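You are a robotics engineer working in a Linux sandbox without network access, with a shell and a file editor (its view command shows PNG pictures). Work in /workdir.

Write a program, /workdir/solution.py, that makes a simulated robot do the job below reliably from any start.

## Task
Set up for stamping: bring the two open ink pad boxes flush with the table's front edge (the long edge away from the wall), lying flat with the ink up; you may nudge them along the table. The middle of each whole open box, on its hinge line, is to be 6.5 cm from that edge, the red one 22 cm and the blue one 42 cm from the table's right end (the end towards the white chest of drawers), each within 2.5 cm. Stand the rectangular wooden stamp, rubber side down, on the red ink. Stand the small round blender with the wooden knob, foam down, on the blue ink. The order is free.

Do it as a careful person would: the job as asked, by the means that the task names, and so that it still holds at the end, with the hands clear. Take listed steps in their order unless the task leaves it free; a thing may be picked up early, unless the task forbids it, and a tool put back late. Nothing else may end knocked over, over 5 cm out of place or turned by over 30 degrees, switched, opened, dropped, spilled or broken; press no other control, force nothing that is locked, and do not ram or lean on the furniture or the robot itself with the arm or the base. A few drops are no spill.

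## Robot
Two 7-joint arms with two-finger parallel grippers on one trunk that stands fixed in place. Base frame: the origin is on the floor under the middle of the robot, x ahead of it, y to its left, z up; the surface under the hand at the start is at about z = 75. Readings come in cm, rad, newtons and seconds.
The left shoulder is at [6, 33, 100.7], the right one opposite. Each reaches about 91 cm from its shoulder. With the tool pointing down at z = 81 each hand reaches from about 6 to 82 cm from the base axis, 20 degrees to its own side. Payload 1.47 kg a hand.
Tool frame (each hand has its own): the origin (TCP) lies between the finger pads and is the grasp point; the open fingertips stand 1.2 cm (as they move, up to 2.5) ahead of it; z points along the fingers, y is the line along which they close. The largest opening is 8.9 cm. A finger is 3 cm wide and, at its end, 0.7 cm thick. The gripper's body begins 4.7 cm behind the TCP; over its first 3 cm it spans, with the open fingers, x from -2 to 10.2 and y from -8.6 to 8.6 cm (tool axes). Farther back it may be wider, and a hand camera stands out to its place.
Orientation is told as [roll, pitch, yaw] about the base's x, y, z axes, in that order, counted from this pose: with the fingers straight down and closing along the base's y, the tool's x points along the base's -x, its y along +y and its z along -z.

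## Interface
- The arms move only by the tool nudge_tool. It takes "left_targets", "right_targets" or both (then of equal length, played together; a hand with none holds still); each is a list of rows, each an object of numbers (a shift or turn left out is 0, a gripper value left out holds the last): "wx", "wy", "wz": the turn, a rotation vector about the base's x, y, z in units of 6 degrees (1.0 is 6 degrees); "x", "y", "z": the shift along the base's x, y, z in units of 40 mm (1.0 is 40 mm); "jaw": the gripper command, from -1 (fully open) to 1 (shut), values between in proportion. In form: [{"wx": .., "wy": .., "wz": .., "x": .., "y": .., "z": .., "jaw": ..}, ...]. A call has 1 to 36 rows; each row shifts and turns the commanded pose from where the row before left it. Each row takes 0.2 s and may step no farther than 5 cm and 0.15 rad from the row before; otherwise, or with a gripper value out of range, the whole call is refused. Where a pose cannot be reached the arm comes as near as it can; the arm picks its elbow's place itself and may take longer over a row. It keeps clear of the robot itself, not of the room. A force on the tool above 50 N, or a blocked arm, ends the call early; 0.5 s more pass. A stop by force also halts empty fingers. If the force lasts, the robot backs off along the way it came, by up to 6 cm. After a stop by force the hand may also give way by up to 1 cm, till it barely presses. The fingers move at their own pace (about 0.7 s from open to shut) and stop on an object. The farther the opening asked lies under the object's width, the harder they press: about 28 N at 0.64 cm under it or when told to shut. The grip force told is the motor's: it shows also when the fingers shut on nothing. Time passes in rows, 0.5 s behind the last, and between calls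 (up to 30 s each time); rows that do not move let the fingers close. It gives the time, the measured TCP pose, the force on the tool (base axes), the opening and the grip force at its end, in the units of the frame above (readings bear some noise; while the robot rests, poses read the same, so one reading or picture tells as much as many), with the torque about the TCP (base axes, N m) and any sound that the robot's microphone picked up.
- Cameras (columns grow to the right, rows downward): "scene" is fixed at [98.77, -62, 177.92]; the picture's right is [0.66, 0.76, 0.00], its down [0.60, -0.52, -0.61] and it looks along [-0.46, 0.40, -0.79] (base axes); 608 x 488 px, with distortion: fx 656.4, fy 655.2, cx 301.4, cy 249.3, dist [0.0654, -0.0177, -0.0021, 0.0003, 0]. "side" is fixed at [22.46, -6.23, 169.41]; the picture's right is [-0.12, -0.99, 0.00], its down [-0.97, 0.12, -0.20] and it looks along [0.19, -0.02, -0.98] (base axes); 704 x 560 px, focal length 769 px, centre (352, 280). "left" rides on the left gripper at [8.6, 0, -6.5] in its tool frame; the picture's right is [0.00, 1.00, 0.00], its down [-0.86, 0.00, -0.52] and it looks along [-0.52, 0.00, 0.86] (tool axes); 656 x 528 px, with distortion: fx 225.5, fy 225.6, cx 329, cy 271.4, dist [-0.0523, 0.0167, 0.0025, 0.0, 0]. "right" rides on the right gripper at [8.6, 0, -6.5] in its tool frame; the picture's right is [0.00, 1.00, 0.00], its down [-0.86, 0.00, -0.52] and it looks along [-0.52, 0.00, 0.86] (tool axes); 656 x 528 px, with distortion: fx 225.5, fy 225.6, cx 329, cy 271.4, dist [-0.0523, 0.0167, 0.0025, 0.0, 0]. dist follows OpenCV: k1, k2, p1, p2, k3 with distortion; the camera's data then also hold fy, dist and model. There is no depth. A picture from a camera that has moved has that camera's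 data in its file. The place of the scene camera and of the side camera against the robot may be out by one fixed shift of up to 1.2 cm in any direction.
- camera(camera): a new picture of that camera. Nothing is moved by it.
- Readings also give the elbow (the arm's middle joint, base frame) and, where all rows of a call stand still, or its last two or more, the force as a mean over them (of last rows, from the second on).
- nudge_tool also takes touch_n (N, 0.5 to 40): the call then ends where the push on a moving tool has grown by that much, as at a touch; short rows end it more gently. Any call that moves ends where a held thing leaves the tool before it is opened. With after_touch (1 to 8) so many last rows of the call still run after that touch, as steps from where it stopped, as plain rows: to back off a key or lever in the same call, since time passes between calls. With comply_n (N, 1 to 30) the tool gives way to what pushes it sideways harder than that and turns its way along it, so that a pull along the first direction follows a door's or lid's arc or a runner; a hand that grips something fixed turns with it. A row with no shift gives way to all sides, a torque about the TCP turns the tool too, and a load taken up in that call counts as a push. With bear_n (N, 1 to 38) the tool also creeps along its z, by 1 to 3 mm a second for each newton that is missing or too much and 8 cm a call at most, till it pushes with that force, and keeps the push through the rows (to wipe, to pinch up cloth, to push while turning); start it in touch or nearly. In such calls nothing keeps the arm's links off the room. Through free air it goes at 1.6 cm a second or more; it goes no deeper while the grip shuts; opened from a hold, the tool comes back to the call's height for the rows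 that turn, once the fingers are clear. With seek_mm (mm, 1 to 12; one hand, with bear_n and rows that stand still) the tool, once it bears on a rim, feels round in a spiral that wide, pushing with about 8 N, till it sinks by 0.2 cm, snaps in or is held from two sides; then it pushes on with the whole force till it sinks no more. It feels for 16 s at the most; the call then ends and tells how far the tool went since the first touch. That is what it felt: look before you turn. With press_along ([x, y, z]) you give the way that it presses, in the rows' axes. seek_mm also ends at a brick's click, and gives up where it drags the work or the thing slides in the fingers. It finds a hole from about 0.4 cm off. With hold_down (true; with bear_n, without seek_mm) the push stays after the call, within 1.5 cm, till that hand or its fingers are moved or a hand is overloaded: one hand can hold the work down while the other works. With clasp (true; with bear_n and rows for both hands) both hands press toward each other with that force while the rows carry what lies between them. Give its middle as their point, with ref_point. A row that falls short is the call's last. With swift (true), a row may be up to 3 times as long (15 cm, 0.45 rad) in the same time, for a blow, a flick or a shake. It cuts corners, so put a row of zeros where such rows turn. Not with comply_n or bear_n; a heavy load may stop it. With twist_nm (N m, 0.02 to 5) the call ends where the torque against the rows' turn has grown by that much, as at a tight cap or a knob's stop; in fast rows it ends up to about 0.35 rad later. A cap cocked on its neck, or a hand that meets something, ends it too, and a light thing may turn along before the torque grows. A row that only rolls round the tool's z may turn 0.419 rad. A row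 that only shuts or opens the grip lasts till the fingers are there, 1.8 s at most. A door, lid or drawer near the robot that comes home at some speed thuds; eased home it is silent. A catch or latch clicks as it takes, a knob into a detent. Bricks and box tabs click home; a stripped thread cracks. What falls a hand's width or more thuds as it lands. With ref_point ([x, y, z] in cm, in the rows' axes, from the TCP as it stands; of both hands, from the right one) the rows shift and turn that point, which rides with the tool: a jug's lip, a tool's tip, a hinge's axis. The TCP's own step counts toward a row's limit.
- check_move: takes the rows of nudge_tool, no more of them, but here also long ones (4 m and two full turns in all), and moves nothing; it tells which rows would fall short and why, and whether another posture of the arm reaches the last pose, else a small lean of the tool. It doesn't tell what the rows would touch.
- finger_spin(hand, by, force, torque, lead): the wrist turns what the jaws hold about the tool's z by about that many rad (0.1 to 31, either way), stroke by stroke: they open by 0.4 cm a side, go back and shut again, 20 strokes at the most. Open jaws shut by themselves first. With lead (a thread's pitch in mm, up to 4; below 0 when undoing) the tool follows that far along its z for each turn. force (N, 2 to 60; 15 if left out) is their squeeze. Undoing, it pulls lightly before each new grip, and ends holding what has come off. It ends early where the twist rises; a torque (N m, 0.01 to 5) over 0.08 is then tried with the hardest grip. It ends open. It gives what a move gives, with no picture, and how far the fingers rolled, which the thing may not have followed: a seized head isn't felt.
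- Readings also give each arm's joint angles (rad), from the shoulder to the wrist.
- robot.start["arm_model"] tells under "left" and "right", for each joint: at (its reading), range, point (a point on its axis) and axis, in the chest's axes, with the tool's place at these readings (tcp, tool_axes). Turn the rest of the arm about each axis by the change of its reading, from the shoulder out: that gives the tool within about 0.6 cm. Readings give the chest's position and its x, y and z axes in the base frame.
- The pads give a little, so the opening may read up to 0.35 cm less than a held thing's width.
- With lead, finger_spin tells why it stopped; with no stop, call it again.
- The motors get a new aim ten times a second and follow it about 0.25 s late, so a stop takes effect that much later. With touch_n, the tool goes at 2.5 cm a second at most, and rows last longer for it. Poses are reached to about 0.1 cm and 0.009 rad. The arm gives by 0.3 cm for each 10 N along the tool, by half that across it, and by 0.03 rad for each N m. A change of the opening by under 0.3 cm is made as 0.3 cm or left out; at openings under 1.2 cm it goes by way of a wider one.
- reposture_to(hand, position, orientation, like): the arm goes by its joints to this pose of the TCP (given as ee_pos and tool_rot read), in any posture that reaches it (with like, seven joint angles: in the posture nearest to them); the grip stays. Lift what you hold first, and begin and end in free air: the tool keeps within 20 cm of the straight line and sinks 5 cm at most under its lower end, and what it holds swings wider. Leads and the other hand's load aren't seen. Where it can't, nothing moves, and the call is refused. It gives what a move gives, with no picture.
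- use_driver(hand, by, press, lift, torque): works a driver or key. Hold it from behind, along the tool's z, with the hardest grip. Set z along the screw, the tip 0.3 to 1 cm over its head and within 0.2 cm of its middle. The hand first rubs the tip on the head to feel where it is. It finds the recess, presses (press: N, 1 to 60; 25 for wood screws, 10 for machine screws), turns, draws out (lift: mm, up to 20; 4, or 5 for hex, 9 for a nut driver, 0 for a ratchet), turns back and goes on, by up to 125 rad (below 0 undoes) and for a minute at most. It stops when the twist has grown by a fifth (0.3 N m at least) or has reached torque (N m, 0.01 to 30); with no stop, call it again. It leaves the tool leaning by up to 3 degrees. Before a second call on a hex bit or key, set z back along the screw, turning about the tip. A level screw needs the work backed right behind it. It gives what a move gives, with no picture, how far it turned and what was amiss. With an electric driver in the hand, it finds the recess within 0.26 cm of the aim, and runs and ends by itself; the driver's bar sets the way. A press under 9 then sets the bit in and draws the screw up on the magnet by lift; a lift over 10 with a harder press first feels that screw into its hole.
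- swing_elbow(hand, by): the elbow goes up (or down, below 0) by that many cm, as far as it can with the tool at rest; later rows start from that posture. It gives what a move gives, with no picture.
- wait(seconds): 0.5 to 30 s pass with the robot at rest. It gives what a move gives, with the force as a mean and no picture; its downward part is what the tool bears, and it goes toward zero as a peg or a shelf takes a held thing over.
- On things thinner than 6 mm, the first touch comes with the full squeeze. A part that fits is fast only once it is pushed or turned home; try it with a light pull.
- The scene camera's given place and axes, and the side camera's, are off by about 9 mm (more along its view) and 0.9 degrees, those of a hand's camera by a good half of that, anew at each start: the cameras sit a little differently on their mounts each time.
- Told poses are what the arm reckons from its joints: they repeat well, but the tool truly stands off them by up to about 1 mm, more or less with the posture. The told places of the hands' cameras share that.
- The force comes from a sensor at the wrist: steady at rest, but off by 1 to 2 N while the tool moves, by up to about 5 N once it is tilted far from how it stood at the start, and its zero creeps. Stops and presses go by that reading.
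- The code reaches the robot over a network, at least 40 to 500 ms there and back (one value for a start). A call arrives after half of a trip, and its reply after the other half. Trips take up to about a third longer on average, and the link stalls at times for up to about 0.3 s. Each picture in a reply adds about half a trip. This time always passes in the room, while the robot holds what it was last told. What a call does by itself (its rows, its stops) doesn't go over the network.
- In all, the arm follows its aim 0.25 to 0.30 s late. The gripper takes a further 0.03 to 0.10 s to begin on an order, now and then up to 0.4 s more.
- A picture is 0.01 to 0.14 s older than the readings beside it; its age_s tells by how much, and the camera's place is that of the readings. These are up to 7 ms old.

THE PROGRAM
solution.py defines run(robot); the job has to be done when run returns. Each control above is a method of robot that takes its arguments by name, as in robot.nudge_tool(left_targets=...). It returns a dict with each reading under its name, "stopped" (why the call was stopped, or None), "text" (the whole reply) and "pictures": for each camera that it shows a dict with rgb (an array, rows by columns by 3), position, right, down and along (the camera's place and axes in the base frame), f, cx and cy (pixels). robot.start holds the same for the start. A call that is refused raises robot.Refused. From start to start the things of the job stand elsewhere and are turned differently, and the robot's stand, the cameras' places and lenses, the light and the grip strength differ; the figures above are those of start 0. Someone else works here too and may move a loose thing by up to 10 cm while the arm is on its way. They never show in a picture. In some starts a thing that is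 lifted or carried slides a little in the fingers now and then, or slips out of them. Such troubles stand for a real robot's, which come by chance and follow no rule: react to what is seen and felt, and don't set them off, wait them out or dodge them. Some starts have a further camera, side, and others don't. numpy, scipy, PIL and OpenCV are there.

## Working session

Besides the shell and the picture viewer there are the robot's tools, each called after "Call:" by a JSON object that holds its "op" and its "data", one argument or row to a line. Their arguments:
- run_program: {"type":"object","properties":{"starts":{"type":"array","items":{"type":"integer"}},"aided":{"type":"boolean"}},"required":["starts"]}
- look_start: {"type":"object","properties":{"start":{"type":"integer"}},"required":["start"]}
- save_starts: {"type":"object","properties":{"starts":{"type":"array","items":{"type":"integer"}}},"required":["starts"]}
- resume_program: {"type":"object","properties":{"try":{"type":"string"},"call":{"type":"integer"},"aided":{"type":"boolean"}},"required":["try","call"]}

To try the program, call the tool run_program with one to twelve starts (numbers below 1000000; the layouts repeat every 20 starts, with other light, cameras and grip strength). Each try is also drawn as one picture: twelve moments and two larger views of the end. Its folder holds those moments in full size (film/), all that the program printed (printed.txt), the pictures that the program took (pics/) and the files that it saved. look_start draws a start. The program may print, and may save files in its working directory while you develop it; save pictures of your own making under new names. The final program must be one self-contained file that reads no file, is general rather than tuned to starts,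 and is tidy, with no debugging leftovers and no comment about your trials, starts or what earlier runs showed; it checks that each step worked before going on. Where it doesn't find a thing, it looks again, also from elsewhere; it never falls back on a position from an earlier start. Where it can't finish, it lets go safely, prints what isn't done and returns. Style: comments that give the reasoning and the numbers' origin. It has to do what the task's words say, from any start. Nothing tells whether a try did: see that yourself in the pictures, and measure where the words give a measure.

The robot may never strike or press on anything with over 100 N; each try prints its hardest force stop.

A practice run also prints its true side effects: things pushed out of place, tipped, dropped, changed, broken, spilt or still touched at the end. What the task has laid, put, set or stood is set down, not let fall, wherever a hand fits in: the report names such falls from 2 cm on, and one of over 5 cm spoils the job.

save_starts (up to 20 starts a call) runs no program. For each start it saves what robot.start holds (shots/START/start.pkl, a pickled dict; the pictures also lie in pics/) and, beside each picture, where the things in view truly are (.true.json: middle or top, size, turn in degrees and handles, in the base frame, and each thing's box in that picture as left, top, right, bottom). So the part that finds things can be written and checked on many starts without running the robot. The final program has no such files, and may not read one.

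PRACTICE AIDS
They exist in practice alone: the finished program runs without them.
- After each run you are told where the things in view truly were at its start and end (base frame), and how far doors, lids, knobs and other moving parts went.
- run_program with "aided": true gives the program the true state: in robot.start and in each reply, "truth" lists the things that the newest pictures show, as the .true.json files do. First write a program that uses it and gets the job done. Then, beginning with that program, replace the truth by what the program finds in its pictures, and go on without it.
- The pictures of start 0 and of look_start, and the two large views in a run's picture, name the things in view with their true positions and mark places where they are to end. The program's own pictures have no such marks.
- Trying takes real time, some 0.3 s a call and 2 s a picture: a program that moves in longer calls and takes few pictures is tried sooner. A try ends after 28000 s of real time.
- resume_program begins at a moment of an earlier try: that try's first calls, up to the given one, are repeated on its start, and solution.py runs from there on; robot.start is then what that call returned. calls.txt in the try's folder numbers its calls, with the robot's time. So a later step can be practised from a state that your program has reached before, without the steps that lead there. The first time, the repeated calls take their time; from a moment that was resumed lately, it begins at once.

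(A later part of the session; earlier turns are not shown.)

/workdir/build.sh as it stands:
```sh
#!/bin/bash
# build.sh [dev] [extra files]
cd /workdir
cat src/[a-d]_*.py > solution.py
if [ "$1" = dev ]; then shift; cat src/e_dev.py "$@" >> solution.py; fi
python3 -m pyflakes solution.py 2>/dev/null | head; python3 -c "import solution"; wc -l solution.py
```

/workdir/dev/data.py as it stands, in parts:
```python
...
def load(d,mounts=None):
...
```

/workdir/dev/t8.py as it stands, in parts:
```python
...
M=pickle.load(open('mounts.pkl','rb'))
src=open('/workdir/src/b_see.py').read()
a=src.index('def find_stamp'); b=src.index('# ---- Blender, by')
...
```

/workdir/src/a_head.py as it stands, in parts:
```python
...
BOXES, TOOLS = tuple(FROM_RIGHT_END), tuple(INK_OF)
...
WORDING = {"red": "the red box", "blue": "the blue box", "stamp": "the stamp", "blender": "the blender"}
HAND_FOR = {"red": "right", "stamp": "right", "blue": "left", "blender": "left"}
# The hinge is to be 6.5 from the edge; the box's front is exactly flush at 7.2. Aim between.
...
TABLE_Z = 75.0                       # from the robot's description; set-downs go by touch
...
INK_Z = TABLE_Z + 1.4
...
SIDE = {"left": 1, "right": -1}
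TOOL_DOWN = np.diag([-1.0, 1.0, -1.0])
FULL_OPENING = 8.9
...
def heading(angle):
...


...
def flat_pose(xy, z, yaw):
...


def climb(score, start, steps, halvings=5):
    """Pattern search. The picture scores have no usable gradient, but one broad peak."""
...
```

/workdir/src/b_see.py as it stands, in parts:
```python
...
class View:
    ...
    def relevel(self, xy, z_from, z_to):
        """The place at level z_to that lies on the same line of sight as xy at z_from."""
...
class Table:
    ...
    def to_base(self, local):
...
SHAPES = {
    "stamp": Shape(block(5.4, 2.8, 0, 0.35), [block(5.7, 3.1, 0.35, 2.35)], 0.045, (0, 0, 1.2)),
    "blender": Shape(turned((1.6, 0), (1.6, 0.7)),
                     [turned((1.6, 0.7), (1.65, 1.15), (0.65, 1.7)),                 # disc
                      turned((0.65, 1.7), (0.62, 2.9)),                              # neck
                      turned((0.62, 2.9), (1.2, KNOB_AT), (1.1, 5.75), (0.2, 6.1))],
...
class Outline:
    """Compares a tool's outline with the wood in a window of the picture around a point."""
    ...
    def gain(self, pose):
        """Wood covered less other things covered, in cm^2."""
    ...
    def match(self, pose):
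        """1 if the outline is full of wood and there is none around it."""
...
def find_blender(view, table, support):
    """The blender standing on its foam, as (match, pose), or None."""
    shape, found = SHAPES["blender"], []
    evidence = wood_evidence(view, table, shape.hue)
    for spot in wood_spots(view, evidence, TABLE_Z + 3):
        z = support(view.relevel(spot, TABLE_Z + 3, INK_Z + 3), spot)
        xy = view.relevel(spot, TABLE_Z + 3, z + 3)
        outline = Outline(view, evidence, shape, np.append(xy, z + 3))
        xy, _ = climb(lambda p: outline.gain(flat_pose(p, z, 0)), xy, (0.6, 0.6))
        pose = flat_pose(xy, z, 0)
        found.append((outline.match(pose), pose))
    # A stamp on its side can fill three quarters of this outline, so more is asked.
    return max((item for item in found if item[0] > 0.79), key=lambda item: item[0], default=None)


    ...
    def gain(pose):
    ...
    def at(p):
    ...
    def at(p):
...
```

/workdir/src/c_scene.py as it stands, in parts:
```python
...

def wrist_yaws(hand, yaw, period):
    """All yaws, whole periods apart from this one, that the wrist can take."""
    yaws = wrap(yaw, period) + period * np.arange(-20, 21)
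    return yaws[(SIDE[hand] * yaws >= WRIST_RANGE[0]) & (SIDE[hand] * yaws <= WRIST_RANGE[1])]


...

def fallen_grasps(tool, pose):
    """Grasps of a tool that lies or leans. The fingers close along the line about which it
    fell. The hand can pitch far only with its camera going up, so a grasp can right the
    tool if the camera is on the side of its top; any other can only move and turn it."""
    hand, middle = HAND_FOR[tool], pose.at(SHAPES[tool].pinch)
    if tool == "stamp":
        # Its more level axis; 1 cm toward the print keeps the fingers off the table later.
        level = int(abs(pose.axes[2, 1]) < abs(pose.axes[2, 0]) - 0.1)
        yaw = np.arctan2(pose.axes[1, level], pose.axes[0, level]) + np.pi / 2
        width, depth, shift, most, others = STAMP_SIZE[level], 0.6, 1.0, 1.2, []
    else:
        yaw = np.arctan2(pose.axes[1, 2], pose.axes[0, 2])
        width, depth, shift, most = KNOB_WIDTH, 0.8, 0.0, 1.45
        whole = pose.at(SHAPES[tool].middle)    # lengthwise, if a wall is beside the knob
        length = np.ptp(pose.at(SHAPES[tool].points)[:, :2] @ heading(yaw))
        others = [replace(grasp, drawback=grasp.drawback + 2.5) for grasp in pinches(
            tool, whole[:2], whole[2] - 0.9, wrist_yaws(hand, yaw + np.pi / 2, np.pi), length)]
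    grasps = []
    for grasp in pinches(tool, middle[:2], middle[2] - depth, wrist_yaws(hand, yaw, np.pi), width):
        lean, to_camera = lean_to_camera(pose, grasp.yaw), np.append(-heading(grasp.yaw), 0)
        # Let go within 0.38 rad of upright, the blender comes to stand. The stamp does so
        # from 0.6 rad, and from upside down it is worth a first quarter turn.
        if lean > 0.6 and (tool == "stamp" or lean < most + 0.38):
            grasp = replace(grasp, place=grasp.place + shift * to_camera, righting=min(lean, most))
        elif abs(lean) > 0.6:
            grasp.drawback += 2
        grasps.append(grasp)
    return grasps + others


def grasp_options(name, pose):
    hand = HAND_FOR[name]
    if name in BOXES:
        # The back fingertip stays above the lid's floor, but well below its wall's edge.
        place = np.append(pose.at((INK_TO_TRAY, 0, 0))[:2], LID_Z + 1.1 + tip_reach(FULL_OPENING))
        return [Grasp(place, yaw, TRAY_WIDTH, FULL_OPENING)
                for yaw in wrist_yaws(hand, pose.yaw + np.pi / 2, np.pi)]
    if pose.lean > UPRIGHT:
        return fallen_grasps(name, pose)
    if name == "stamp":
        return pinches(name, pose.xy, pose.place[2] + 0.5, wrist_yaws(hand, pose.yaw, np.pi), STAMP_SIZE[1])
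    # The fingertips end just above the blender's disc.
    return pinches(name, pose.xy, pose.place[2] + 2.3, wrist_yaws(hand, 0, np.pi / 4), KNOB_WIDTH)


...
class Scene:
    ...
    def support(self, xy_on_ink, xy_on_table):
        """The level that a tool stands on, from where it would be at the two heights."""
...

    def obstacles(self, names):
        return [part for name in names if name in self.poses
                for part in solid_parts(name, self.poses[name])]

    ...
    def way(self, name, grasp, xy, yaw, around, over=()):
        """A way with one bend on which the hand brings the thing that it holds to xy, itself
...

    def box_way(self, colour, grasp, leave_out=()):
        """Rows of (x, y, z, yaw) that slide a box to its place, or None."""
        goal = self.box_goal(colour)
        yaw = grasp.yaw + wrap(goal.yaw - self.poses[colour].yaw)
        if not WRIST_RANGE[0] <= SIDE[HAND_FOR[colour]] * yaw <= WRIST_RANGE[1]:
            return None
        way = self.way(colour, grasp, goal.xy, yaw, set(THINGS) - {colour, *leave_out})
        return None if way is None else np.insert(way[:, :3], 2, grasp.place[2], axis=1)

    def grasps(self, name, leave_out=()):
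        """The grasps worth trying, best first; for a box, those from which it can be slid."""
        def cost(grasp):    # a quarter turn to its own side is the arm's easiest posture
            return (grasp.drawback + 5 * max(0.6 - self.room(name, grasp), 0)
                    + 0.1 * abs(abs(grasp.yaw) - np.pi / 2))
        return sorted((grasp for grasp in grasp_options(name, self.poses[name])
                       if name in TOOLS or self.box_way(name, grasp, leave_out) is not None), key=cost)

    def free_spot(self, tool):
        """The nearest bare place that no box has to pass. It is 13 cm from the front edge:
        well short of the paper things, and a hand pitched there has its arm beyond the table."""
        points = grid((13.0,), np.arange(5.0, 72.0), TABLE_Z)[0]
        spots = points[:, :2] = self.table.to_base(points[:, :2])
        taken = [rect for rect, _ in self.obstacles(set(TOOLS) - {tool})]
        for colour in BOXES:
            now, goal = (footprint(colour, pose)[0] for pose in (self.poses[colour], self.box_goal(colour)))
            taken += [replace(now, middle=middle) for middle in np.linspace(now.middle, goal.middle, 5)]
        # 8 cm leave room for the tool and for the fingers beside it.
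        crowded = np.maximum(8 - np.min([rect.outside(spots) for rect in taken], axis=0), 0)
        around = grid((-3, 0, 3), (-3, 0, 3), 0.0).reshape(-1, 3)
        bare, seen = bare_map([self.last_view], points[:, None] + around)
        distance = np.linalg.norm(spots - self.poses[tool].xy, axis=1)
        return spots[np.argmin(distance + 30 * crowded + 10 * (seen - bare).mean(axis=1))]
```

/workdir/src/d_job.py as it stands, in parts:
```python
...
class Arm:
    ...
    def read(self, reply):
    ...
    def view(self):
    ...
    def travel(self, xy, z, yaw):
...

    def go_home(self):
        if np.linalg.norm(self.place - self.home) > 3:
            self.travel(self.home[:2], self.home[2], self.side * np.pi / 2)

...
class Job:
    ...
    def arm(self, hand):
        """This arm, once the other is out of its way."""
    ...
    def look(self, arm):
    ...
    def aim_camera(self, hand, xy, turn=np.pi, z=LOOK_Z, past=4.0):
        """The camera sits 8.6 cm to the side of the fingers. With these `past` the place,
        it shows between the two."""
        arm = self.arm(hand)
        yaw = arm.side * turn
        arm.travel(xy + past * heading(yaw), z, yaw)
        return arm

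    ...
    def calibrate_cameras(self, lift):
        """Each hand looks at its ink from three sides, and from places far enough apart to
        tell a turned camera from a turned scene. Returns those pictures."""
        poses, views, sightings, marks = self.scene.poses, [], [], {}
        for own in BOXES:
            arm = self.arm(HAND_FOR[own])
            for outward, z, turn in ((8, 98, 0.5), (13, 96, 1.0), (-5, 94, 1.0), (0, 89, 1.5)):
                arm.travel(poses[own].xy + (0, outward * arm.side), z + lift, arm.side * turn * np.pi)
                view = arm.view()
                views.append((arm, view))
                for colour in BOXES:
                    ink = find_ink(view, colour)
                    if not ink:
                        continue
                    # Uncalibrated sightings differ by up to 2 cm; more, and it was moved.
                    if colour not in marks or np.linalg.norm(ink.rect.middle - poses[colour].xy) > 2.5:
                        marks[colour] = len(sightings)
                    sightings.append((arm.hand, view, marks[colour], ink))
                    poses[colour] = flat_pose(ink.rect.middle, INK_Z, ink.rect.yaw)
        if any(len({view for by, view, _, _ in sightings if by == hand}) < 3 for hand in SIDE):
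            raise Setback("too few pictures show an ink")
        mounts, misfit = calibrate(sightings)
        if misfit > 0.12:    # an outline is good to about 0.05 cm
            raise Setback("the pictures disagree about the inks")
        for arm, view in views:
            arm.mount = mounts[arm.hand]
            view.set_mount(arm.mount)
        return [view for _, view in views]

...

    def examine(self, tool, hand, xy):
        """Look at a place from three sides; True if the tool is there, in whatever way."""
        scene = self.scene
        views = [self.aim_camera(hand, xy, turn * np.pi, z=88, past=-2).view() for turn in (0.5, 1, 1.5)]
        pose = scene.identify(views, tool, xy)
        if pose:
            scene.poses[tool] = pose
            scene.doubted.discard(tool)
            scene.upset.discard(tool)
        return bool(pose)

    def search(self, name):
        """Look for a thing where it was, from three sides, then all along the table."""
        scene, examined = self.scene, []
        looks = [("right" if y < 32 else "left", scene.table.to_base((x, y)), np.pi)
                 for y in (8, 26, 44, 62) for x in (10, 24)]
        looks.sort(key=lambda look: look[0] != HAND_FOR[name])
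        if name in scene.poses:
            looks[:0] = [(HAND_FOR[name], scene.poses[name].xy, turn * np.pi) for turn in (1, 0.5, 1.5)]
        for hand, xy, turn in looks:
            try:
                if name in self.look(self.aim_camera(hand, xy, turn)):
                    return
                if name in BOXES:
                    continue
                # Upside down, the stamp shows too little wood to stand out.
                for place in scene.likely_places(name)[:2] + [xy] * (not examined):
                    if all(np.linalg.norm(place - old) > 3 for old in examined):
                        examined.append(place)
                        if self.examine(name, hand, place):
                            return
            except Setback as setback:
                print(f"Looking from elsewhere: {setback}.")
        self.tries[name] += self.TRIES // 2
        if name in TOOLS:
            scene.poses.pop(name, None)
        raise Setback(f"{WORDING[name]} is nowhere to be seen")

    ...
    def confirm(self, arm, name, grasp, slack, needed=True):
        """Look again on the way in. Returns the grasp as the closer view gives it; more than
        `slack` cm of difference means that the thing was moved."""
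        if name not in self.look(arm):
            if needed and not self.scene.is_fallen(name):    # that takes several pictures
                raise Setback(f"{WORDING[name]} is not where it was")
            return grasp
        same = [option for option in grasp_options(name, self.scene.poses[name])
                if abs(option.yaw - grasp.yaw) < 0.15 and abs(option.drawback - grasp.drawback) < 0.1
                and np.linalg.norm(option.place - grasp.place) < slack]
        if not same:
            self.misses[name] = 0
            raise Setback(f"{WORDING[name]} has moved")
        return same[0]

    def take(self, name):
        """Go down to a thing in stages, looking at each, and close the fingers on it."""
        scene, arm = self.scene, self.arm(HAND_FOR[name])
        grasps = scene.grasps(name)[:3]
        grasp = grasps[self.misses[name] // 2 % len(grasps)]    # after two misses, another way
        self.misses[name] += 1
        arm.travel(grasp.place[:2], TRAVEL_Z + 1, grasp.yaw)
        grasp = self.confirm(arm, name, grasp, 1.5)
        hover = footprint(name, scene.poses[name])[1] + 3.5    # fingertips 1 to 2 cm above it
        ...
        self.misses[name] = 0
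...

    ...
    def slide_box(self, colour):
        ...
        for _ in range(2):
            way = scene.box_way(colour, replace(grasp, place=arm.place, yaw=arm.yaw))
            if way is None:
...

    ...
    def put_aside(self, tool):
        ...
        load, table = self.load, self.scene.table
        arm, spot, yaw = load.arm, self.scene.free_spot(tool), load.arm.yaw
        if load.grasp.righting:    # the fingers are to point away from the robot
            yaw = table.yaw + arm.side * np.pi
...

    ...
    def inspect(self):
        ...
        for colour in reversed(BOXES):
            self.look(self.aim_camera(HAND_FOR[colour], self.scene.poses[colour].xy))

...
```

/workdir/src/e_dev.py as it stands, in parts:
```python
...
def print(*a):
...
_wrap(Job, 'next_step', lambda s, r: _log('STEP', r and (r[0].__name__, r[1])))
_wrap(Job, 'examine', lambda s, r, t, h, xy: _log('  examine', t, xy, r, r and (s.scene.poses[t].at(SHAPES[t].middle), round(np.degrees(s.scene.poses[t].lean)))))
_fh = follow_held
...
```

Call:
{"op": "run_program", "data": {
  "starts": [301,302,303,304,305,306,307,308,309,310,311,300]
}}

```text
start 301: the program ran to its end; ended at 303 s after 167 calls; force stops 0; side effects: none; picture: runs/023_start301/film.png
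truly, at the start (base frame, cm): ink pad middle [57.1, -1.2, 75.8], turned -90.0 degrees; right end of the table top [50.0, -10.0, 75.0], turned -90.0 degrees; ink pad middle [55.0, -16.8, 75.8], turned -90.0 degrees; wooden block stamp middle [52.3, -36.5, 76.2], turned 34.0 degrees; ink red top [51.4, -16.8, 76.4], turned -90.0 degrees; foam ink blender middle [45.6, 16.0, 78.0], turned 66.0 degrees; ink blue top [53.5, -1.2, 76.4], turned -90.0 degrees; bone folder middle [74.0, 2.5, 75.3], turned -6.0 degrees; kraft gift tag middle [71.0, -5.5, 75.0], turned -90.0 degrees
truly, at the end (base frame, cm): ink pad middle [44.1, -0.9, 75.8], turned -90.0 degrees; right end of the table top [50.0, -10.0, 75.0], turned -90.0 degrees; ink pad middle [44.0, -21.1, 75.8], turned -90.0 degrees; wooden block stamp middle [40.4, -21.2, 77.6], turned 90.0 degrees; ink red top [40.4, -21.1, 76.4], turned -90.0 degrees; foam ink blender middle [40.5, -0.5, 79.4], turned 67.0 degrees; ink blue top [40.5, -0.9, 76.4], turned -90.0 degrees; tea-stained ribbon middle [64.9, 45.0, 75.1], its own corners [[64.5, 82.4, 75.2], [64.5, 7.8, 75.0], [65.8, 7.8, 75.2], [65.8, 82.3, 75.3]], 100% lying open; punched card dot middle [67.5, -32.5, 75.0], turned -90.0 degrees; punched card dot middle [70.4, -30.8, 75.0], turned 30.0 degrees
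Trying again: the stamp has moved.
Done.

start 302: the program ran to its end; ended at 291 s after 154 calls; force stops 0; side effects: none; picture: runs/023_start302/film.png
truly, at the start (base frame, cm): ink pad middle [59.3, 0.0, 75.8], turned -90.0 degrees; right end of the table top [55.0, -10.0, 75.0], turned -90.0 degrees; ink pad middle [60.0, -15.0, 75.8], turned -90.0 degrees; wooden block stamp middle [63.1, -25.1, 76.2], turned 80.0 degrees; ink red top [56.4, -15.0, 76.4], turned -90.0 degrees; foam ink blender middle [45.4, 20.1, 78.0], turned -43.0 degrees; ink blue top [55.7, 0.0, 76.4], turned -90.0 degrees; bone folder middle [79.0, 2.5, 75.3], turned -6.0 degrees; kraft gift tag middle [76.0, -5.5, 75.0], turned -90.0 degrees; white gift tag middle [76.0, -23.5, 75.0], turned -90.0 degrees; cream gift tag middle [76.0, -14.5, 75.0], turned -90.0 degrees
truly, at the end (base frame, cm): ink pad middle [49.2, -1.0, 75.8], turned -90.0 degrees; right end of the table top [55.0, -10.0, 75.0], turned -90.0 degrees; ink pad middle [49.2, -21.3, 75.8], turned -90.0 degrees; wooden block stamp middle [45.9, -21.2, 77.6], turned 90.0 degrees; ink red top [45.6, -21.3, 76.4], turned -90.0 degrees; foam ink blender middle [45.6, -0.7, 79.4], turned -30.0 degrees; ink blue top [45.6, -1.0, 76.4], turned -90.0 degrees; tea-stained ribbon middle [69.9, 45.0, 75.1], its own corners [[69.5, 82.4, 75.2], [69.5, 7.8, 75.0], [70.8, 7.8, 75.2], [70.8, 82.3, 75.3]], 100% lying open; punched card dot middle [72.5, -32.5, 75.0], turned -90.0 degrees; punched card dot middle [74.8, -35.0, 75.0], turned -50.0 degrees
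Trying again: the blender has moved.
Done.

start 303: the program ran to its end; ended at 256 s after 149 calls; force stops 0; side effects: none; picture: runs/023_start303/film.png
truly, at the start (base frame, cm): ink pad middle [58.7, 5.8, 75.8], turned -90.0 degrees; right end of the table top [55.0, -5.0, 75.0], turned -90.0 degrees; ink pad middle [60.8, -13.3, 75.8], turned -90.0 degrees; wooden block stamp middle [55.5, -35.6, 76.2], turned -106.0 degrees; ink red top [57.2, -13.3, 76.4], turned -90.0 degrees; foam ink blender middle [53.5, 18.4, 78.0], turned 4.0 degrees; ink blue top [55.1, 5.8, 76.4], turned -90.0 degrees
truly, at the end (base frame, cm): ink pad middle [49.0, 3.9, 75.8], turned -90.0 degrees; right end of the table top [55.0, -5.0, 75.0], turned -90.0 degrees; ink pad middle [48.9, -16.0, 75.8], turned -90.0 degrees; wooden block stamp middle [45.3, -15.8, 77.6], turned -91.0 degrees; ink red top [45.3, -16.0, 76.4], turned -90.0 degrees; foam ink blender middle [45.3, 4.0, 79.4], turned 3.0 degrees; ink blue top [45.4, 3.9, 76.4], turned -90.0 degrees; tea-stained ribbon middle [69.9, 50.0, 75.1], its own corners [[69.5, 87.4, 75.2], [69.5, 12.8, 75.0], [70.8, 12.8, 75.2], [70.8, 87.3, 75.3]], 100% lying open; punched card dot middle [70.0, -29.0, 75.0], turned 110.0 degrees; punched card dot middle [71.2, -31.2, 75.0], turned -10.0 degrees; punched card dot middle [73.8, -33.4, 75.0], turned 70.0 degrees; punched card dot middle [72.5, -27.5, 75.0], turned -90.0 degrees
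Done.

start 304: the program ran to its end; ended at 127 s after 61 calls; force stops 0; side effects: none; picture: runs/023_start304/film.png
truly, at the start (base frame, cm): ink pad middle [67.8, -0.9, 75.8], turned -90.0 degrees; right end of the table top [60.0, -10.0, 75.0], turned -90.0 degrees; ink pad middle [65.4, -19.9, 75.8], turned -90.0 degrees; wooden block stamp middle [60.7, -31.9, 76.2], turned 17.0 degrees; ink red top [61.8, -19.9, 76.4], turned -90.0 degrees; foam ink blender middle [55.3, 13.8, 78.0], turned 177.0 degrees; ink blue top [64.2, -0.9, 76.4], turned -90.0 degrees; white gift tag middle [81.0, -23.5, 75.0], turned -90.0 degrees; cream gift tag middle [81.0, -14.5, 75.0], turned -90.0 degrees
truly, at the end (base frame, cm): ink pad middle [67.8, -0.9, 75.8], turned -90.0 degrees; right end of the table top [60.0, -10.0, 75.0], turned -90.0 degrees; ink pad middle [65.4, -19.9, 75.8], turned -90.0 degrees; wooden block stamp middle [60.7, -31.9, 76.2], turned 17.0 degrees; ink red top [61.8, -19.9, 76.4], turned -90.0 degrees; foam ink blender middle [55.3, 13.8, 78.0], turned 177.0 degrees; ink blue top [64.2, -0.9, 76.4], turned -90.0 degrees; tea-stained ribbon middle [74.9, 45.0, 75.1], its own corners [[74.5, 82.4, 75.2], [74.5, 7.8, 75.0], [75.8, 7.8, 75.2], [75.8, 82.3, 75.3]], 100% lying open
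Looking again: the left hand can't reach [65. -6. 94.].
Looking again: the left hand can't reach [65. -6. 97.].
Looking again: the left hand can't reach [ 65.  -6. 100.].
Giving up: the table's corner could not be measured.
Not done: the red box is not flush at its place; the blue box is not flush at its place; the stamp i

start 305: the program ran to its end; ended at 244 s after 151 calls; force stops 0; side effects: none; picture: runs/023_start305/film.png
truly, at the start (base frame, cm): ink pad middle [59.7, 7.9, 75.8], turned -90.0 degrees; right end of the table top [55.0, -5.0, 75.0], turned -90.0 degrees; ink pad middle [60.2, -12.5, 75.8], turned -90.0 degrees; wooden block stamp middle [55.0, -27.3, 76.2], turned 89.0 degrees; ink red top [56.6, -12.5, 76.4], turned -90.0 degrees; foam ink blender middle [54.5, 17.3, 78.0], turned -159.0 degrees; ink blue top [56.1, 7.9, 76.4], turned -90.0 degrees
truly, at the end (base frame, cm): ink pad middle [48.9, 3.5, 75.8], turned -91.0 degrees; right end of the table top [55.0, -5.0, 75.0], turned -90.0 degrees; ink pad middle [49.1, -16.1, 75.8], turned -90.0 degrees; wooden block stamp middle [45.6, -16.2, 77.6], turned 90.0 degrees; ink red top [45.5, -16.2, 76.4], turned -90.0 degrees; foam ink blender middle [45.3, 3.5, 79.4], turned -161.0 degrees; ink blue top [45.3, 3.6, 76.4], turned -91.0 degrees; tea-stained ribbon middle [69.9, 50.0, 75.1], its own corners [[69.5, 87.4, 75.2], [69.5, 12.8, 75.0], [70.8, 12.8, 75.2], [70.8, 87.3, 75.3]], 100% lying open; punched card dot middle [70.0, -29.0, 75.0], turned 110.0 degrees; punched card dot middle [71.2, -31.2, 75.0], turned -10.0 degrees; punched card dot middle [73.8, -33.4, 75.0], turned 70.0 degrees; punched card dot middle [72.5, -27.5, 75.0], turned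 -90.0 degrees
Trying again: something has got into the way of the blue box.
Done.

start 306: the program ran to its end; ended at 227 s after 147 calls; force stops 0; side effects: none; picture: runs/023_start306/film.png
truly, at the start (base frame, cm): ink pad middle [61.1, -2.3, 75.8], turned -90.0 degrees; right end of the table top [55.0, -10.0, 75.0], turned -90.0 degrees; ink pad middle [60.6, -20.2, 75.8], turned -90.0 degrees; wooden block stamp middle [60.9, -33.6, 76.2], turned -16.0 degrees; ink red top [57.0, -20.2, 76.4], turned -90.0 degrees; foam ink blender middle [56.3, 13.5, 78.0], turned 13.0 degrees; ink blue top [57.5, -2.3, 76.4], turned -90.0 degrees; bone folder middle [79.0, 2.5, 75.3], turned -6.0 degrees
truly, at the end (base frame, cm): ink pad middle [49.0, -1.2, 75.8], turned -89.0 degrees; right end of the table top [55.0, -10.0, 75.0], turned -90.0 degrees; ink pad middle [49.2, -20.9, 75.8], turned -89.0 degrees; wooden block stamp middle [45.7, -21.1, 77.6], turned -89.0 degrees; ink red top [45.6, -20.9, 76.4], turned -89.0 degrees; foam ink blender middle [45.5, -1.1, 79.4], turned 14.0 degrees; ink blue top [45.4, -1.3, 76.4], turned -89.0 degrees; tea-stained ribbon middle [69.9, 45.0, 75.1], its own corners [[69.5, 82.4, 75.2], [69.5, 7.8, 75.0], [70.8, 7.8, 75.2], [70.8, 82.3, 75.3]], 100% lying open; punched card dot middle [70.0, -34.0, 75.0], turned 110.0 degrees; punched card dot middle [72.5, -32.5, 75.0], turned -90.0 degrees; punched card dot middle [73.8, -38.4, 75.0], turned 70.0 degrees; punched card dot middle [74.8, -35.0, 75.0], turned -50.0 degrees
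Done.

start 307: the program ran to its end; ended at 233 s after 163 calls; force stops 0; side effects: none; picture: runs/023_start307/film.png
truly, at the start (base frame, cm): ink pad middle [53.3, 2.5, 75.8], turned -90.0 degrees; right end of the table top [50.0, -5.0, 75.0], turned -90.0 degrees; ink pad middle [53.4, -13.3, 75.8], turned -90.0 degrees; wooden block stamp middle [55.1, -25.2, 76.2], turned 24.0 degrees; ink red top [49.8, -13.3, 76.4], turned -90.0 degrees; foam ink blender middle [61.5, 19.0, 78.0], turned -2.0 degrees; ink blue top [49.7, 2.5, 76.4], turned -90.0 degrees; bone folder middle [74.0, 7.5, 75.3], turned -6.0 degrees; kraft gift tag middle [71.0, -0.5, 75.0], turned -90.0 degrees; white gift tag middle [71.0, -18.5, 75.0], turned -90.0 degrees; cream gift tag middle [71.0, -9.5, 75.0], turned -90.0 degrees
truly, at the end (base frame, cm): ink pad middle [44.1, 3.9, 75.8], turned -90.0 degrees; right end of the table top [50.0, -5.0, 75.0], turned -90.0 degrees; ink pad middle [44.0, -16.1, 75.8], turned -90.0 degrees; wooden block stamp middle [40.5, -15.9, 77.6], turned 89.0 degrees; ink red top [40.4, -16.1, 76.4], turned -90.0 degrees; foam ink blender middle [40.6, 4.0, 79.4], turned -2.0 degrees; ink blue top [40.5, 3.9, 76.4], turned -90.0 degrees; tea-stained ribbon middle [64.9, 50.0, 75.1], its own corners [[64.5, 87.4, 75.2], [64.5, 12.8, 75.0], [65.8, 12.8, 75.2], [65.8, 87.3, 75.3]], 100% lying open; punched card dot middle [65.0, -29.0, 75.0], turned 110.0 degrees; punched card dot middle [66.2, -31.2, 75.0], turned -10.0 degrees; punched card dot middle [68.8, -33.4, 75.0], turned 70.0 degrees; punched card dot middle [67.5, -27.5, 75.0], turned -90.0 degrees; punched card dot middle [69.8, -30.0, 75.0], turned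 -50.0 degrees; punched card dot middle [70.4, -25.8, 75.0], turned 30.0 degrees
Done.

start 308: the program ran to its end; ended at 222 s after 145 calls; force stops 0; side effects: none; picture: runs/023_start308/film.png
truly, at the start (base frame, cm): ink pad middle [59.7, -0.5, 75.8], turned -90.0 degrees; right end of the table top [55.0, -10.0, 75.0], turned -90.0 degrees; ink pad middle [62.3, -18.9, 75.8], turned -90.0 degrees; wooden block stamp middle [63.1, -32.3, 76.2], turned -157.0 degrees; ink red top [58.7, -18.9, 76.4], turned -90.0 degrees; foam ink blender middle [47.2, 13.5, 78.0], turned -41.0 degrees; ink blue top [56.1, -0.5, 76.4], turned -90.0 degrees
truly, at the end (base frame, cm): ink pad middle [49.1, -1.2, 75.8], turned -90.0 degrees; right end of the table top [55.0, -10.0, 75.0], turned -90.0 degrees; ink pad middle [49.1, -21.1, 75.8], turned -90.0 degrees; wooden block stamp middle [45.5, -21.0, 77.6], turned -90.0 degrees; ink red top [45.5, -21.1, 76.4], turned -90.0 degrees; foam ink blender middle [45.4, -0.9, 79.4], turned -41.0 degrees; ink blue top [45.5, -1.2, 76.4], turned -90.0 degrees; tea-stained ribbon middle [69.9, 45.0, 75.1], its own corners [[69.5, 82.4, 75.2], [69.5, 7.8, 75.0], [70.8, 7.8, 75.2], [70.8, 82.3, 75.3]], 100% lying open; punched card dot middle [70.0, -34.0, 75.0], turned 110.0 degrees; punched card dot middle [72.5, -32.5, 75.0], turned -90.0 degrees; punched card dot middle [74.8, -35.0, 75.0], turned -50.0 degrees
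Done.

start 309: the program ran to its end; ended at 242 s after 155 calls; force stops 0; side effects: none; picture: runs/023_start309/film.png
truly, at the start (base frame, cm): ink pad middle [60.2, 12.2, 75.8], turned -90.0 degrees; right end of the table top [55.0, -5.0, 75.0], turned -90.0 degrees; ink pad middle [56.5, -14.2, 75.8], turned -90.0 degrees; wooden block stamp middle [60.3, -26.1, 76.2], turned -46.0 degrees; ink red top [52.9, -14.2, 76.4], turned -90.0 degrees; foam ink blender middle [46.6, 21.2, 78.0], turned 167.0 degrees; ink blue top [56.6, 12.2, 76.4], turned -90.0 degrees
truly, at the end (base frame, cm): ink pad middle [49.2, 4.1, 75.8], turned -90.0 degrees; right end of the table top [55.0, -5.0, 75.0], turned -90.0 degrees; ink pad middle [49.0, -16.0, 75.8], turned -90.0 degrees; wooden block stamp middle [45.5, -15.9, 77.6], turned -91.0 degrees; ink red top [45.4, -16.0, 76.4], turned -90.0 degrees; foam ink blender middle [45.5, 4.2, 79.4], turned 167.0 degrees; ink blue top [45.6, 4.1, 76.4], turned -90.0 degrees; tea-stained ribbon middle [69.9, 50.0, 75.1], its own corners [[69.5, 87.4, 75.2], [69.5, 12.8, 75.0], [70.8, 12.8, 75.2], [70.8, 87.3, 75.3]], 100% lying open; punched card dot middle [70.0, -29.0, 75.0], turned 110.0 degrees; punched card dot middle [71.2, -31.2, 75.0], turned -10.0 degrees; punched card dot middle [73.8, -33.4, 75.0], turned 70.0 degrees; punched card dot middle [72.5, -27.5, 75.0], turned -90.0 degrees
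Trying again: the stamp has moved.
Done.

start 310: the program ran to its end; ended at 282 s after 153 calls; force stops 0; side effects: none; picture: runs/023_start310/film.png
truly, at the start (base frame, cm): ink pad middle [63.4, 14.6, 75.8], turned -90.0 degrees; right end of the table top [60.0, -5.0, 75.0], turned -90.0 degrees; ink pad middle [64.7, -14.0, 75.8], turned -90.0 degrees; wooden block stamp middle [66.8, -29.3, 76.2], turned -166.0 degrees; ink red top [61.1, -14.0, 76.4], turned -90.0 degrees; foam ink blender middle [49.3, 24.8, 78.0], turned -32.0 degrees; ink blue top [59.8, 14.6, 76.4], turned -90.0 degrees; tea-stained ribbon middle [74.9, 50.0, 75.1], its own corners [[74.5, 87.4, 75.2], [74.5, 12.8, 75.0], [75.8, 12.8, 75.2], [75.8, 87.3, 75.3]], 100% lying open
truly, at the end (base frame, cm): ink pad middle [54.1, 4.1, 75.8], turned -90.0 degrees; right end of the table top [60.0, -5.0, 75.0], turned -90.0 degrees; ink pad middle [54.1, -15.9, 75.8], turned -90.0 degrees; wooden block stamp middle [50.4, -15.7, 77.6], turned -90.0 degrees; ink red top [50.5, -15.9, 76.4], turned -90.0 degrees; foam ink blender middle [50.5, 4.4, 79.4], turned -32.0 degrees; ink blue top [50.5, 4.1, 76.4], turned -90.0 degrees; tea-stained ribbon middle [74.9, 50.0, 75.1], its own corners [[74.5, 87.4, 75.2], [74.5, 12.8, 75.0], [75.8, 12.8, 75.2], [75.8, 87.3, 75.3]], 100% lying open
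Done.

start 311: the program ran to its end; ended at 353 s after 229 calls; force stops 0; side effects: none; picture: runs/023_start311/film.png
truly, at the start (base frame, cm): ink pad middle [54.1, -2.0, 75.8], turned -90.0 degrees; right end of the table top [50.0, -10.0, 75.0], turned -90.0 degrees; ink pad middle [54.4, -24.5, 75.8], turned -90.0 degrees; wooden block stamp middle [49.2, -39.7, 76.2], turned 93.0 degrees; ink red top [50.8, -24.5, 76.4], turned -90.0 degrees; foam ink blender middle [46.0, 14.5, 78.0], turned 56.0 degrees; ink blue top [50.5, -2.0, 76.4], turned -90.0 degrees; punched card dot middle [65.0, -34.0, 75.0], turned 110.0 degrees; punched card dot middle [66.2, -36.2, 75.0], turned -10.0 degrees; punched card dot middle [67.5, -32.5, 75.0], turned -90.0 degrees; bone folder middle [74.0, 2.5, 75.3], turned -6.0 degrees; kraft gift tag middle [71.0, -5.5, 75.0], turned -90.0 degrees; white gift tag middle [71.0, -23.5, 75.0], turned -90.0 degrees; cream gift tag middle [71.0, -14.5, 75.0], turned -90.0 degrees
truly, at the end (base frame, cm): ink pad middle [43.9, -1.0, 75.8], turned -90.0 degrees; right end of the table top [50.0, -10.0, 75.0], turned -90.0 degrees; ink pad middle [43.8, -21.1, 75.8], turned -90.0 degrees; wooden block stamp middle [40.2, -21.0, 77.6], turned 90.0 degrees; ink red top [40.2, -21.1, 76.4], turned -90.0 degrees; foam ink blender middle [40.5, -0.9, 79.4], turned -35.0 degrees; ink blue top [40.3, -1.0, 76.4], turned -90.0 degrees; tea-stained ribbon middle [64.9, 45.0, 75.1], its own corners [[64.5, 82.4, 75.2], [64.5, 7.8, 75.0], [65.8, 7.8, 75.2], [65.8, 82.3, 75.3]], 100% lying open; punched card dot middle [65.0, -34.0, 75.0], turned 110.0 degrees; punched card dot middle [66.2, -36.2, 75.0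], turned -10.0 degrees; punched card dot middle [67.5, -32.5, 75.0], turned -90.0 degrees; punched card dot middle [70.4, -30.8, 75.0], turned 30.0 degrees; white gift tag middle [71.0, -23.5, 75.0], turned -90.0 degrees
Trying again: the red box has moved.
Trying again: the left hand was stopped, as the held thing left the tool.
Done.

start 300: the program ran to its end; ended at 280 s after 179 calls; force stops 0; side effects: none; picture: runs/023_start300/film.png
truly, at the start (base frame, cm): ink pad middle [57.4, -1.6, 75.8], turned -90.0 degrees; right end of the table top [50.0, -10.0, 75.0], turned -90.0 degrees; ink pad middle [55.0, -19.3, 75.8], turned -90.0 degrees; wooden block stamp middle [58.2, -37.9, 76.2], turned 84.0 degrees; ink red top [51.4, -19.3, 76.4], turned -90.0 degrees; foam ink blender middle [38.7, 12.0, 78.0], turned 127.0 degrees; ink blue top [53.8, -1.6, 76.4], turned -90.0 degrees; bone folder middle [74.0, 2.5, 75.3], turned -6.0 degrees; kraft gift tag middle [71.0, -5.5, 75.0], turned -90.0 degrees; cream gift tag middle [71.0, -14.5, 75.0], turned -90.0 degrees
truly, at the end (base frame, cm): ink pad middle [44.1, -1.0, 75.8], turned -90.0 degrees; right end of the table top [50.0, -10.0, 75.0], turned -90.0 degrees; ink pad middle [44.1, -20.9, 75.8], turned -90.0 degrees; wooden block stamp middle [40.6, -20.6, 77.6], turned 90.0 degrees; ink red top [40.5, -20.9, 76.4], turned -90.0 degrees; foam ink blender middle [40.5, -1.0, 79.4], turned 128.0 degrees; ink blue top [40.5, -1.0, 76.4], turned -90.0 degrees; punched card dot middle [67.5, -32.5, 75.0], turned -90.0 degrees; punched card dot middle [70.4, -30.8, 75.0], turned 30.0 degrees
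Trying again: the stamp has slid in the fingers.
Done.
```

```bash
cd /workdir; cut -c1-170 runs/023_start304/dbg.txt; python3 - <<'E'
import pickle, numpy as np
np.set_printoptions(precision=2, suppress=True)
for d in ('023_start304','019_start204'):
  V=pickle.load(open(f'runs/{d}/views.pkl','rb'))
  for v in V[:8]: print(v['n'], v['hand'], v['place'], np.round(v['angles'],2))
E
echo; grep -B6 -A6 'something has' runs/023_start305/dbg.txt | cut -c1-170
```

```text
  posture left [ 38.53   7.04 109.49] [ 0.7  -0.21 -0.02  1.9  -0.    1.45 -2.46] [  5.38  33.7  130.48]
   -> [ 40.03  41.99 101.97] [-0.22 -0.43 -0.03  2.3  -0.01  1.26 -1.82] [ -1.28  31.49 129.5 ]
  posture right [ 48.33 -27.13 100.79] [ 1.49 -0.5  -1.15  2.08 -0.47  1.31 -2.62] [  9.81 -45.41 127.5 ]
   -> [ 39.97 -42.   101.95] [-0.23 -0.43 -0.03  2.3  -0.01  1.27 -1.81] [ -1.19 -31.5  129.48]
  posture left [64.38 -5.38 94.  ] [ 0.57  1.09  0.06  0.45 -0.06  1.61  0.59] [ 29.8   17.48 109.68]
   -> [ 39.98  41.96 102.  ] [-0.23 -0.43 -0.03  2.31 -0.01  1.26 -1.81] [ -1.41  31.51 129.5 ]
>> Looking again: the left hand can't reach [65. -6. 94.].
  posture left [64.28 -3.95 97.24] [ 0.56  1.06  0.02  0.41 -0.02  1.67  0.57] [ 29.68  17.98 110.61]
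   -> [ 39.96  42.01 101.99] [-0.23 -0.43 -0.03  2.31 -0.01  1.26 -1.82] [ -1.41  31.49 129.51]
>> Looking again: the left hand can't reach [65. -6. 97.].
  posture left [ 64.23  -1.43 100.49] [ 0.54  1.02 -0.02  0.38  0.01  1.75  0.53] [ 29.8   18.89 111.68]
   -> [ 39.96  42.   101.97] [-0.22 -0.43 -0.03  2.31 -0.01  1.26 -1.81] [ -1.4   31.49 129.5 ]
>> Looking again: the left hand can't reach [ 65.  -6. 100.].
>> Giving up: the table's corner could not be measured.
>> Not done: the red box is not flush at its place; the blue box is not flush at its place; the stamp is not standing on the red ink; the blender is not standing on the b
1 right [ 59.54 -28.44  98.06] [-1.57  0.    0.  ]
2 right [ 61.55 -33.69  96.03] [-3.14 -0.   -0.  ]
3 right [ 61.54 -15.25  93.98] [-3.14  0.    0.  ]
4 right [ 61.38 -19.56  88.97] [-4.71 -0.    0.  ]
5 left [64.56  6.74 98.  ] [1.57 0.   0.  ]
6 left [63.78 11.69 96.05] [ 3.14 -0.    0.  ]
7 right [ 62.33 -28.27 100.95] [-1.57  0.    0.  ]
8 right [ 61.76 -33.78  99.09] [-3.14 -0.   -0.  ]
1 right [ 58.71 -27.31  97.91] [-1.57  0.    0.  ]
2 right [ 60.89 -33.37  96.02] [-3.14 -0.    0.  ]
3 right [ 61.38 -14.05  93.99] [-3.14 -0.    0.  ]
4 right [ 61.4  -19.11  88.99] [-4.71  0.    0.  ]
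5 left [65.2   7.66 97.98] [ 1.57 -0.    0.  ]
6 left [64.61 12.75 96.02] [ 3.14 -0.    0.  ]
7 left [63.94 -5.29 94.  ] [ 3.14  0.   -0.  ]
8 left [63.69 -0.74 88.98] [ 4.71  0.   -0.  ]

  view 13 z90 red[ 45.53 -16.18  76.4 ]/0 stamp[ 55.09 -27.5   75.  ]/89 
STEP ('slide_box', 'blue')
  view 14 z91 blender[54.61 17.28 75.  ]/0 blue[56.17  7.94 76.4 ]/-0 
  view 15 z80 blender[54.76 15.36 76.4 ]/0 blue[56.13  8.01 76.4 ]/-0 
  view 16 z78 blue[56.09  8.05 76.4 ]/0 
  grip 6.60 -> 7.24 [56.36  7.99 77.72] 1.56
>> Trying again: something has got into the way of the blue box.
STEP ('search', 'blue')
  view 17 z94 blender[54.56 17.29 75.  ]/0 blue[56.36  7.85 76.4 ]/-1 red[ 45.52 -16.11  76.4 ]/0 
STEP ('slide_box', 'blue')
  view 18 z91 blender[54.61 17.25 75.  ]/0 blue[56.39  7.91 76.4 ]/-1 
  view 19 z80 blue[56.33  8.02 76.4 ]/-1 
  view 20 z78 blue[56.3   8.05 76.4 ]/-0 
```

View /workdir/runs/023_start304/film.png

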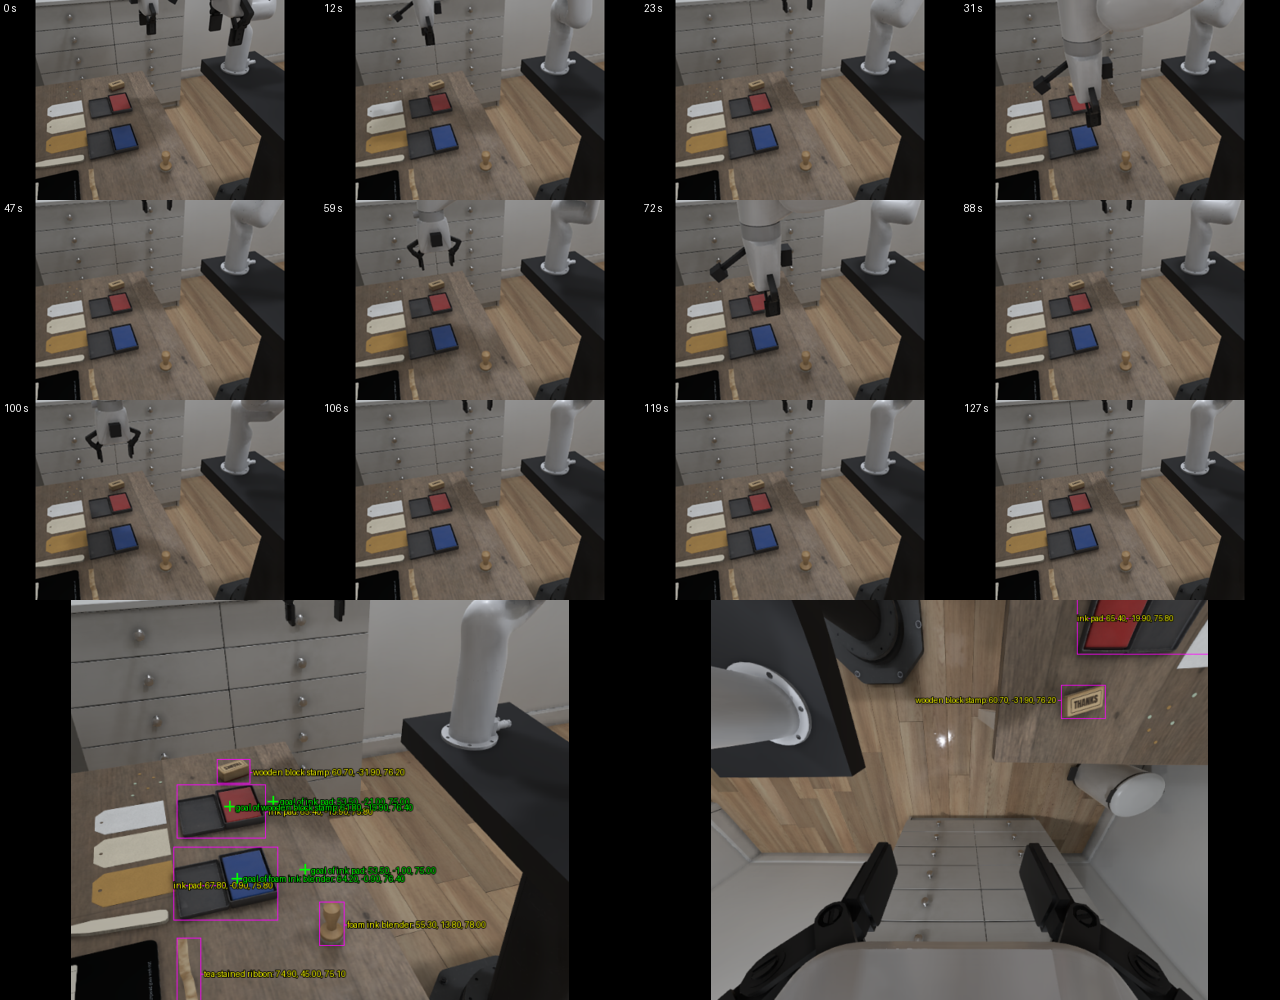

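```bash
cd /workdir; python3 - <<'E'
def sub(p, pairs):
    s=open(p).read()
    for a,b in pairs:
        assert s.count(a)==1,(p,a,s.count(a))
        s=s.replace(a,b)
    open(p,'w').write(s)
sub('src/a_head.py',[
('HAND_FOR = {','USUAL_HAND = {'),
('''TOOL_DOWN = np.diag''','''SHOULDER = {hand: np.array([6.0, 33.0 * side]) for hand, side in SIDE.items()}
# Level distance from the shoulder that a downward hand reaches at any working height. The
# arm is straight at 71 cm down at the table, and at 68 cm at shoulder height.
REACH = 66.5
TOOL_DOWN = np.diag'''),
])
sub('src/b_see.py',[
('''        z = support(view.relevel(spot, TABLE_Z + 3, INK_Z + 3), spot)
        xy = view.relevel(spot, TABLE_Z + 3, z + 3)
        outline = Outline(view, evidence, shape, np.append(xy, z + 3))
        xy, _ = climb(lambda p: outline.gain(flat_pose(p, z, 0)), xy, (0.6, 0.6))
        pose = flat_pose(xy, z, 0)
        found.append((outline.match(pose), pose))
''','''        xy, z = spot, TABLE_Z
        for _ in range(2):    # the level follows from the place, and the place from the level
            seen_at = z + 3
            z = support(*(view.relevel(xy, seen_at, level + 3) for level in (INK_Z, TABLE_Z)))
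            xy = view.relevel(xy, seen_at, z + 3)
            outline = Outline(view, evidence, shape, np.append(xy, z + 3))
            xy, _ = climb(lambda p: outline.gain(flat_pose(p, z, 0)), xy, (0.6, 0.6))
        pose = flat_pose(xy, z, 0)
        found.append((outline.match(pose), pose))
'''),
])
sub('src/c_scene.py',[
('''def wrist_yaws(hand, yaw, period):''','''def beyond_reach(hand, xy):
    return np.maximum(np.linalg.norm(xy - SHOULDER[hand], axis=-1) - REACH, 0)


def hand_for(name, xy):
    """The hand on the side where a thing belongs, unless the other reaches it better."""
    return min(SIDE, key=lambda hand: (beyond_reach(hand, xy), hand != USUAL_HAND[name]))


def wrist_yaws(hand, yaw, period):'''),
('def fallen_grasps(tool, pose):','def fallen_grasps(tool, pose, hand):'),
('    hand, middle = HAND_FOR[tool], pose.at(SHAPES[tool].pinch)\n','    middle = pose.at(SHAPES[tool].pinch)\n'),
('''def grasp_options(name, pose):
    hand = HAND_FOR[name]
''','''def grasp_options(name, pose, hand):
'''),
('return fallen_grasps(name, pose)','return fallen_grasps(name, pose, hand)'),
('''    def box_way(self, colour, grasp, leave_out=()):''','''    def box_way(self, colour, hand, grasp, leave_out=()):'''),
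('SIDE[HAND_FOR[colour]] * yaw','SIDE[hand] * yaw'),
('''        return sorted((grasp for grasp in grasp_options(name, self.poses[name])
                       if name in TOOLS or self.box_way(name, grasp, leave_out) is not None), key=cost)
''','''        hand = self.hand(name)
        return sorted((grasp for grasp in grasp_options(name, self.poses[name], hand) if name in TOOLS
                       or self.box_way(name, hand, grasp, leave_out) is not None), key=cost)
'''),
('''    def obstacles(self, names):''','''    def hand(self, name):
        return hand_for(name, self.poses[name].xy)

    def obstacles(self, names):'''),
('def free_spot(self, tool):','def free_spot(self, tool, hand):'),
('''        distance = np.linalg.norm(spots - self.poses[tool].xy, axis=1)
''','''        distance = np.linalg.norm(spots - self.poses[tool].xy, axis=1) + 100 * beyond_reach(hand, spots)
'''),
])
sub('src/d_job.py',[
('''    def go_home(self):''','''    def travel_near(self, xy, z, yaw):
        """For a picture, as near as the arm reaches will do."""
        out = xy - SHOULDER[self.hand]
        with suppress(OutOfReach):
            self.travel(xy - beyond_reach(self.hand, xy) * out / np.linalg.norm(out), z, yaw)

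    def go_home(self):'''),
('        arm.travel(xy + past * heading(yaw), z, yaw)','        arm.travel_near(xy + past * heading(yaw), z, yaw)'),
('arm = self.arm(HAND_FOR[own])','arm = self.arm(USUAL_HAND[own])'),
('''                arm.travel(poses[own].xy + (0, outward * arm.side), z + lift, arm.side * turn * np.pi)
''','''                arm.travel_near(poses[own].xy + (0, outward * arm.side), z + lift, arm.side * turn * np.pi)
'''),
('''        looks = [("right" if y < 32 else "left", scene.table.to_base((x, y)), np.pi)
                 for y in (8, 26, 44, 62) for x in (10, 24)]
        looks.sort(key=lambda look: look[0] != HAND_FOR[name])
        if name in scene.poses:
            looks[:0] = [(HAND_FOR[name], scene.poses[name].xy, turn * np.pi) for turn in (1, 0.5, 1.5)]
''','''        looks = [("right" if y < 32 else "left", scene.table.to_base((x, y)), np.pi)
                 for y in (8, 26, 44, 62) for x in (10, 24)]
        looks.sort(key=lambda look: look[0] != USUAL_HAND[name])
        if name in scene.poses:
            looks[:0] = [(scene.hand(name), scene.poses[name].xy, turn * np.pi) for turn in (1, 0.5, 1.5)]
'''),
('if self.examine(name, hand, place):','if self.examine(name, place):'),
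('''    def examine(self, tool, hand, xy):
        """Look at a place from three sides; True if the tool is there, in whatever way."""
        scene = self.scene
''','''    def examine(self, tool, xy):
        """Look at a place from three sides; True if the tool is there, in whatever way."""
        scene, hand = self.scene, hand_for(tool, xy)
'''),
('grasp_options(name, self.scene.poses[name])','grasp_options(name, self.scene.poses[name], arm.hand)'),
('scene, arm = self.scene, self.arm(HAND_FOR[name])','scene, arm = self.scene, self.arm(self.scene.hand(name))'),
('scene.box_way(colour, replace(','scene.box_way(colour, arm.hand, replace('),
('''        arm, spot, yaw = load.arm, self.scene.free_spot(tool), load.arm.yaw
''','''        arm, spot, yaw = load.arm, self.scene.free_spot(tool, load.arm.hand), load.arm.yaw
'''),
('self.aim_camera(HAND_FOR[colour], self.scene.poses[colour].xy)','self.aim_camera(self.scene.hand(colour), self.scene.poses[colour].xy)'),
])
sub('src/e_dev.py',[("lambda s, r, t, h, xy:","lambda s, r, t, xy:")])
E
sed -i 's/HAND_FOR/USUAL_HAND/g' dev/*.py; ./build.sh dev; grep -n HAND_FOR solution.py; awk 'length>108{print FILENAME": "FNR": "length}' src/[a-d]*.py; cd dev; (time python3 t7.py) 2>&1 | tail -8
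```

```text
1686 solution.py
stamp tooldown 11 q 0.80/0.86 err 0.16/0.40 along 0.16 yaw 1.1
stamp toolhigh 11 q 0.90/0.91 err 0.12/0.19 along 0.09 yaw 0.8
stamp toollow 11 q 0.83/0.89 err 0.15/0.26 along 0.13 yaw 1.1
{('stamp', 'toollow', 'right'): 1, ('blender', 'cal2', 'left'): 1}

real	1m32.079s
user	2m5.754s
sys	0m0.854s
```

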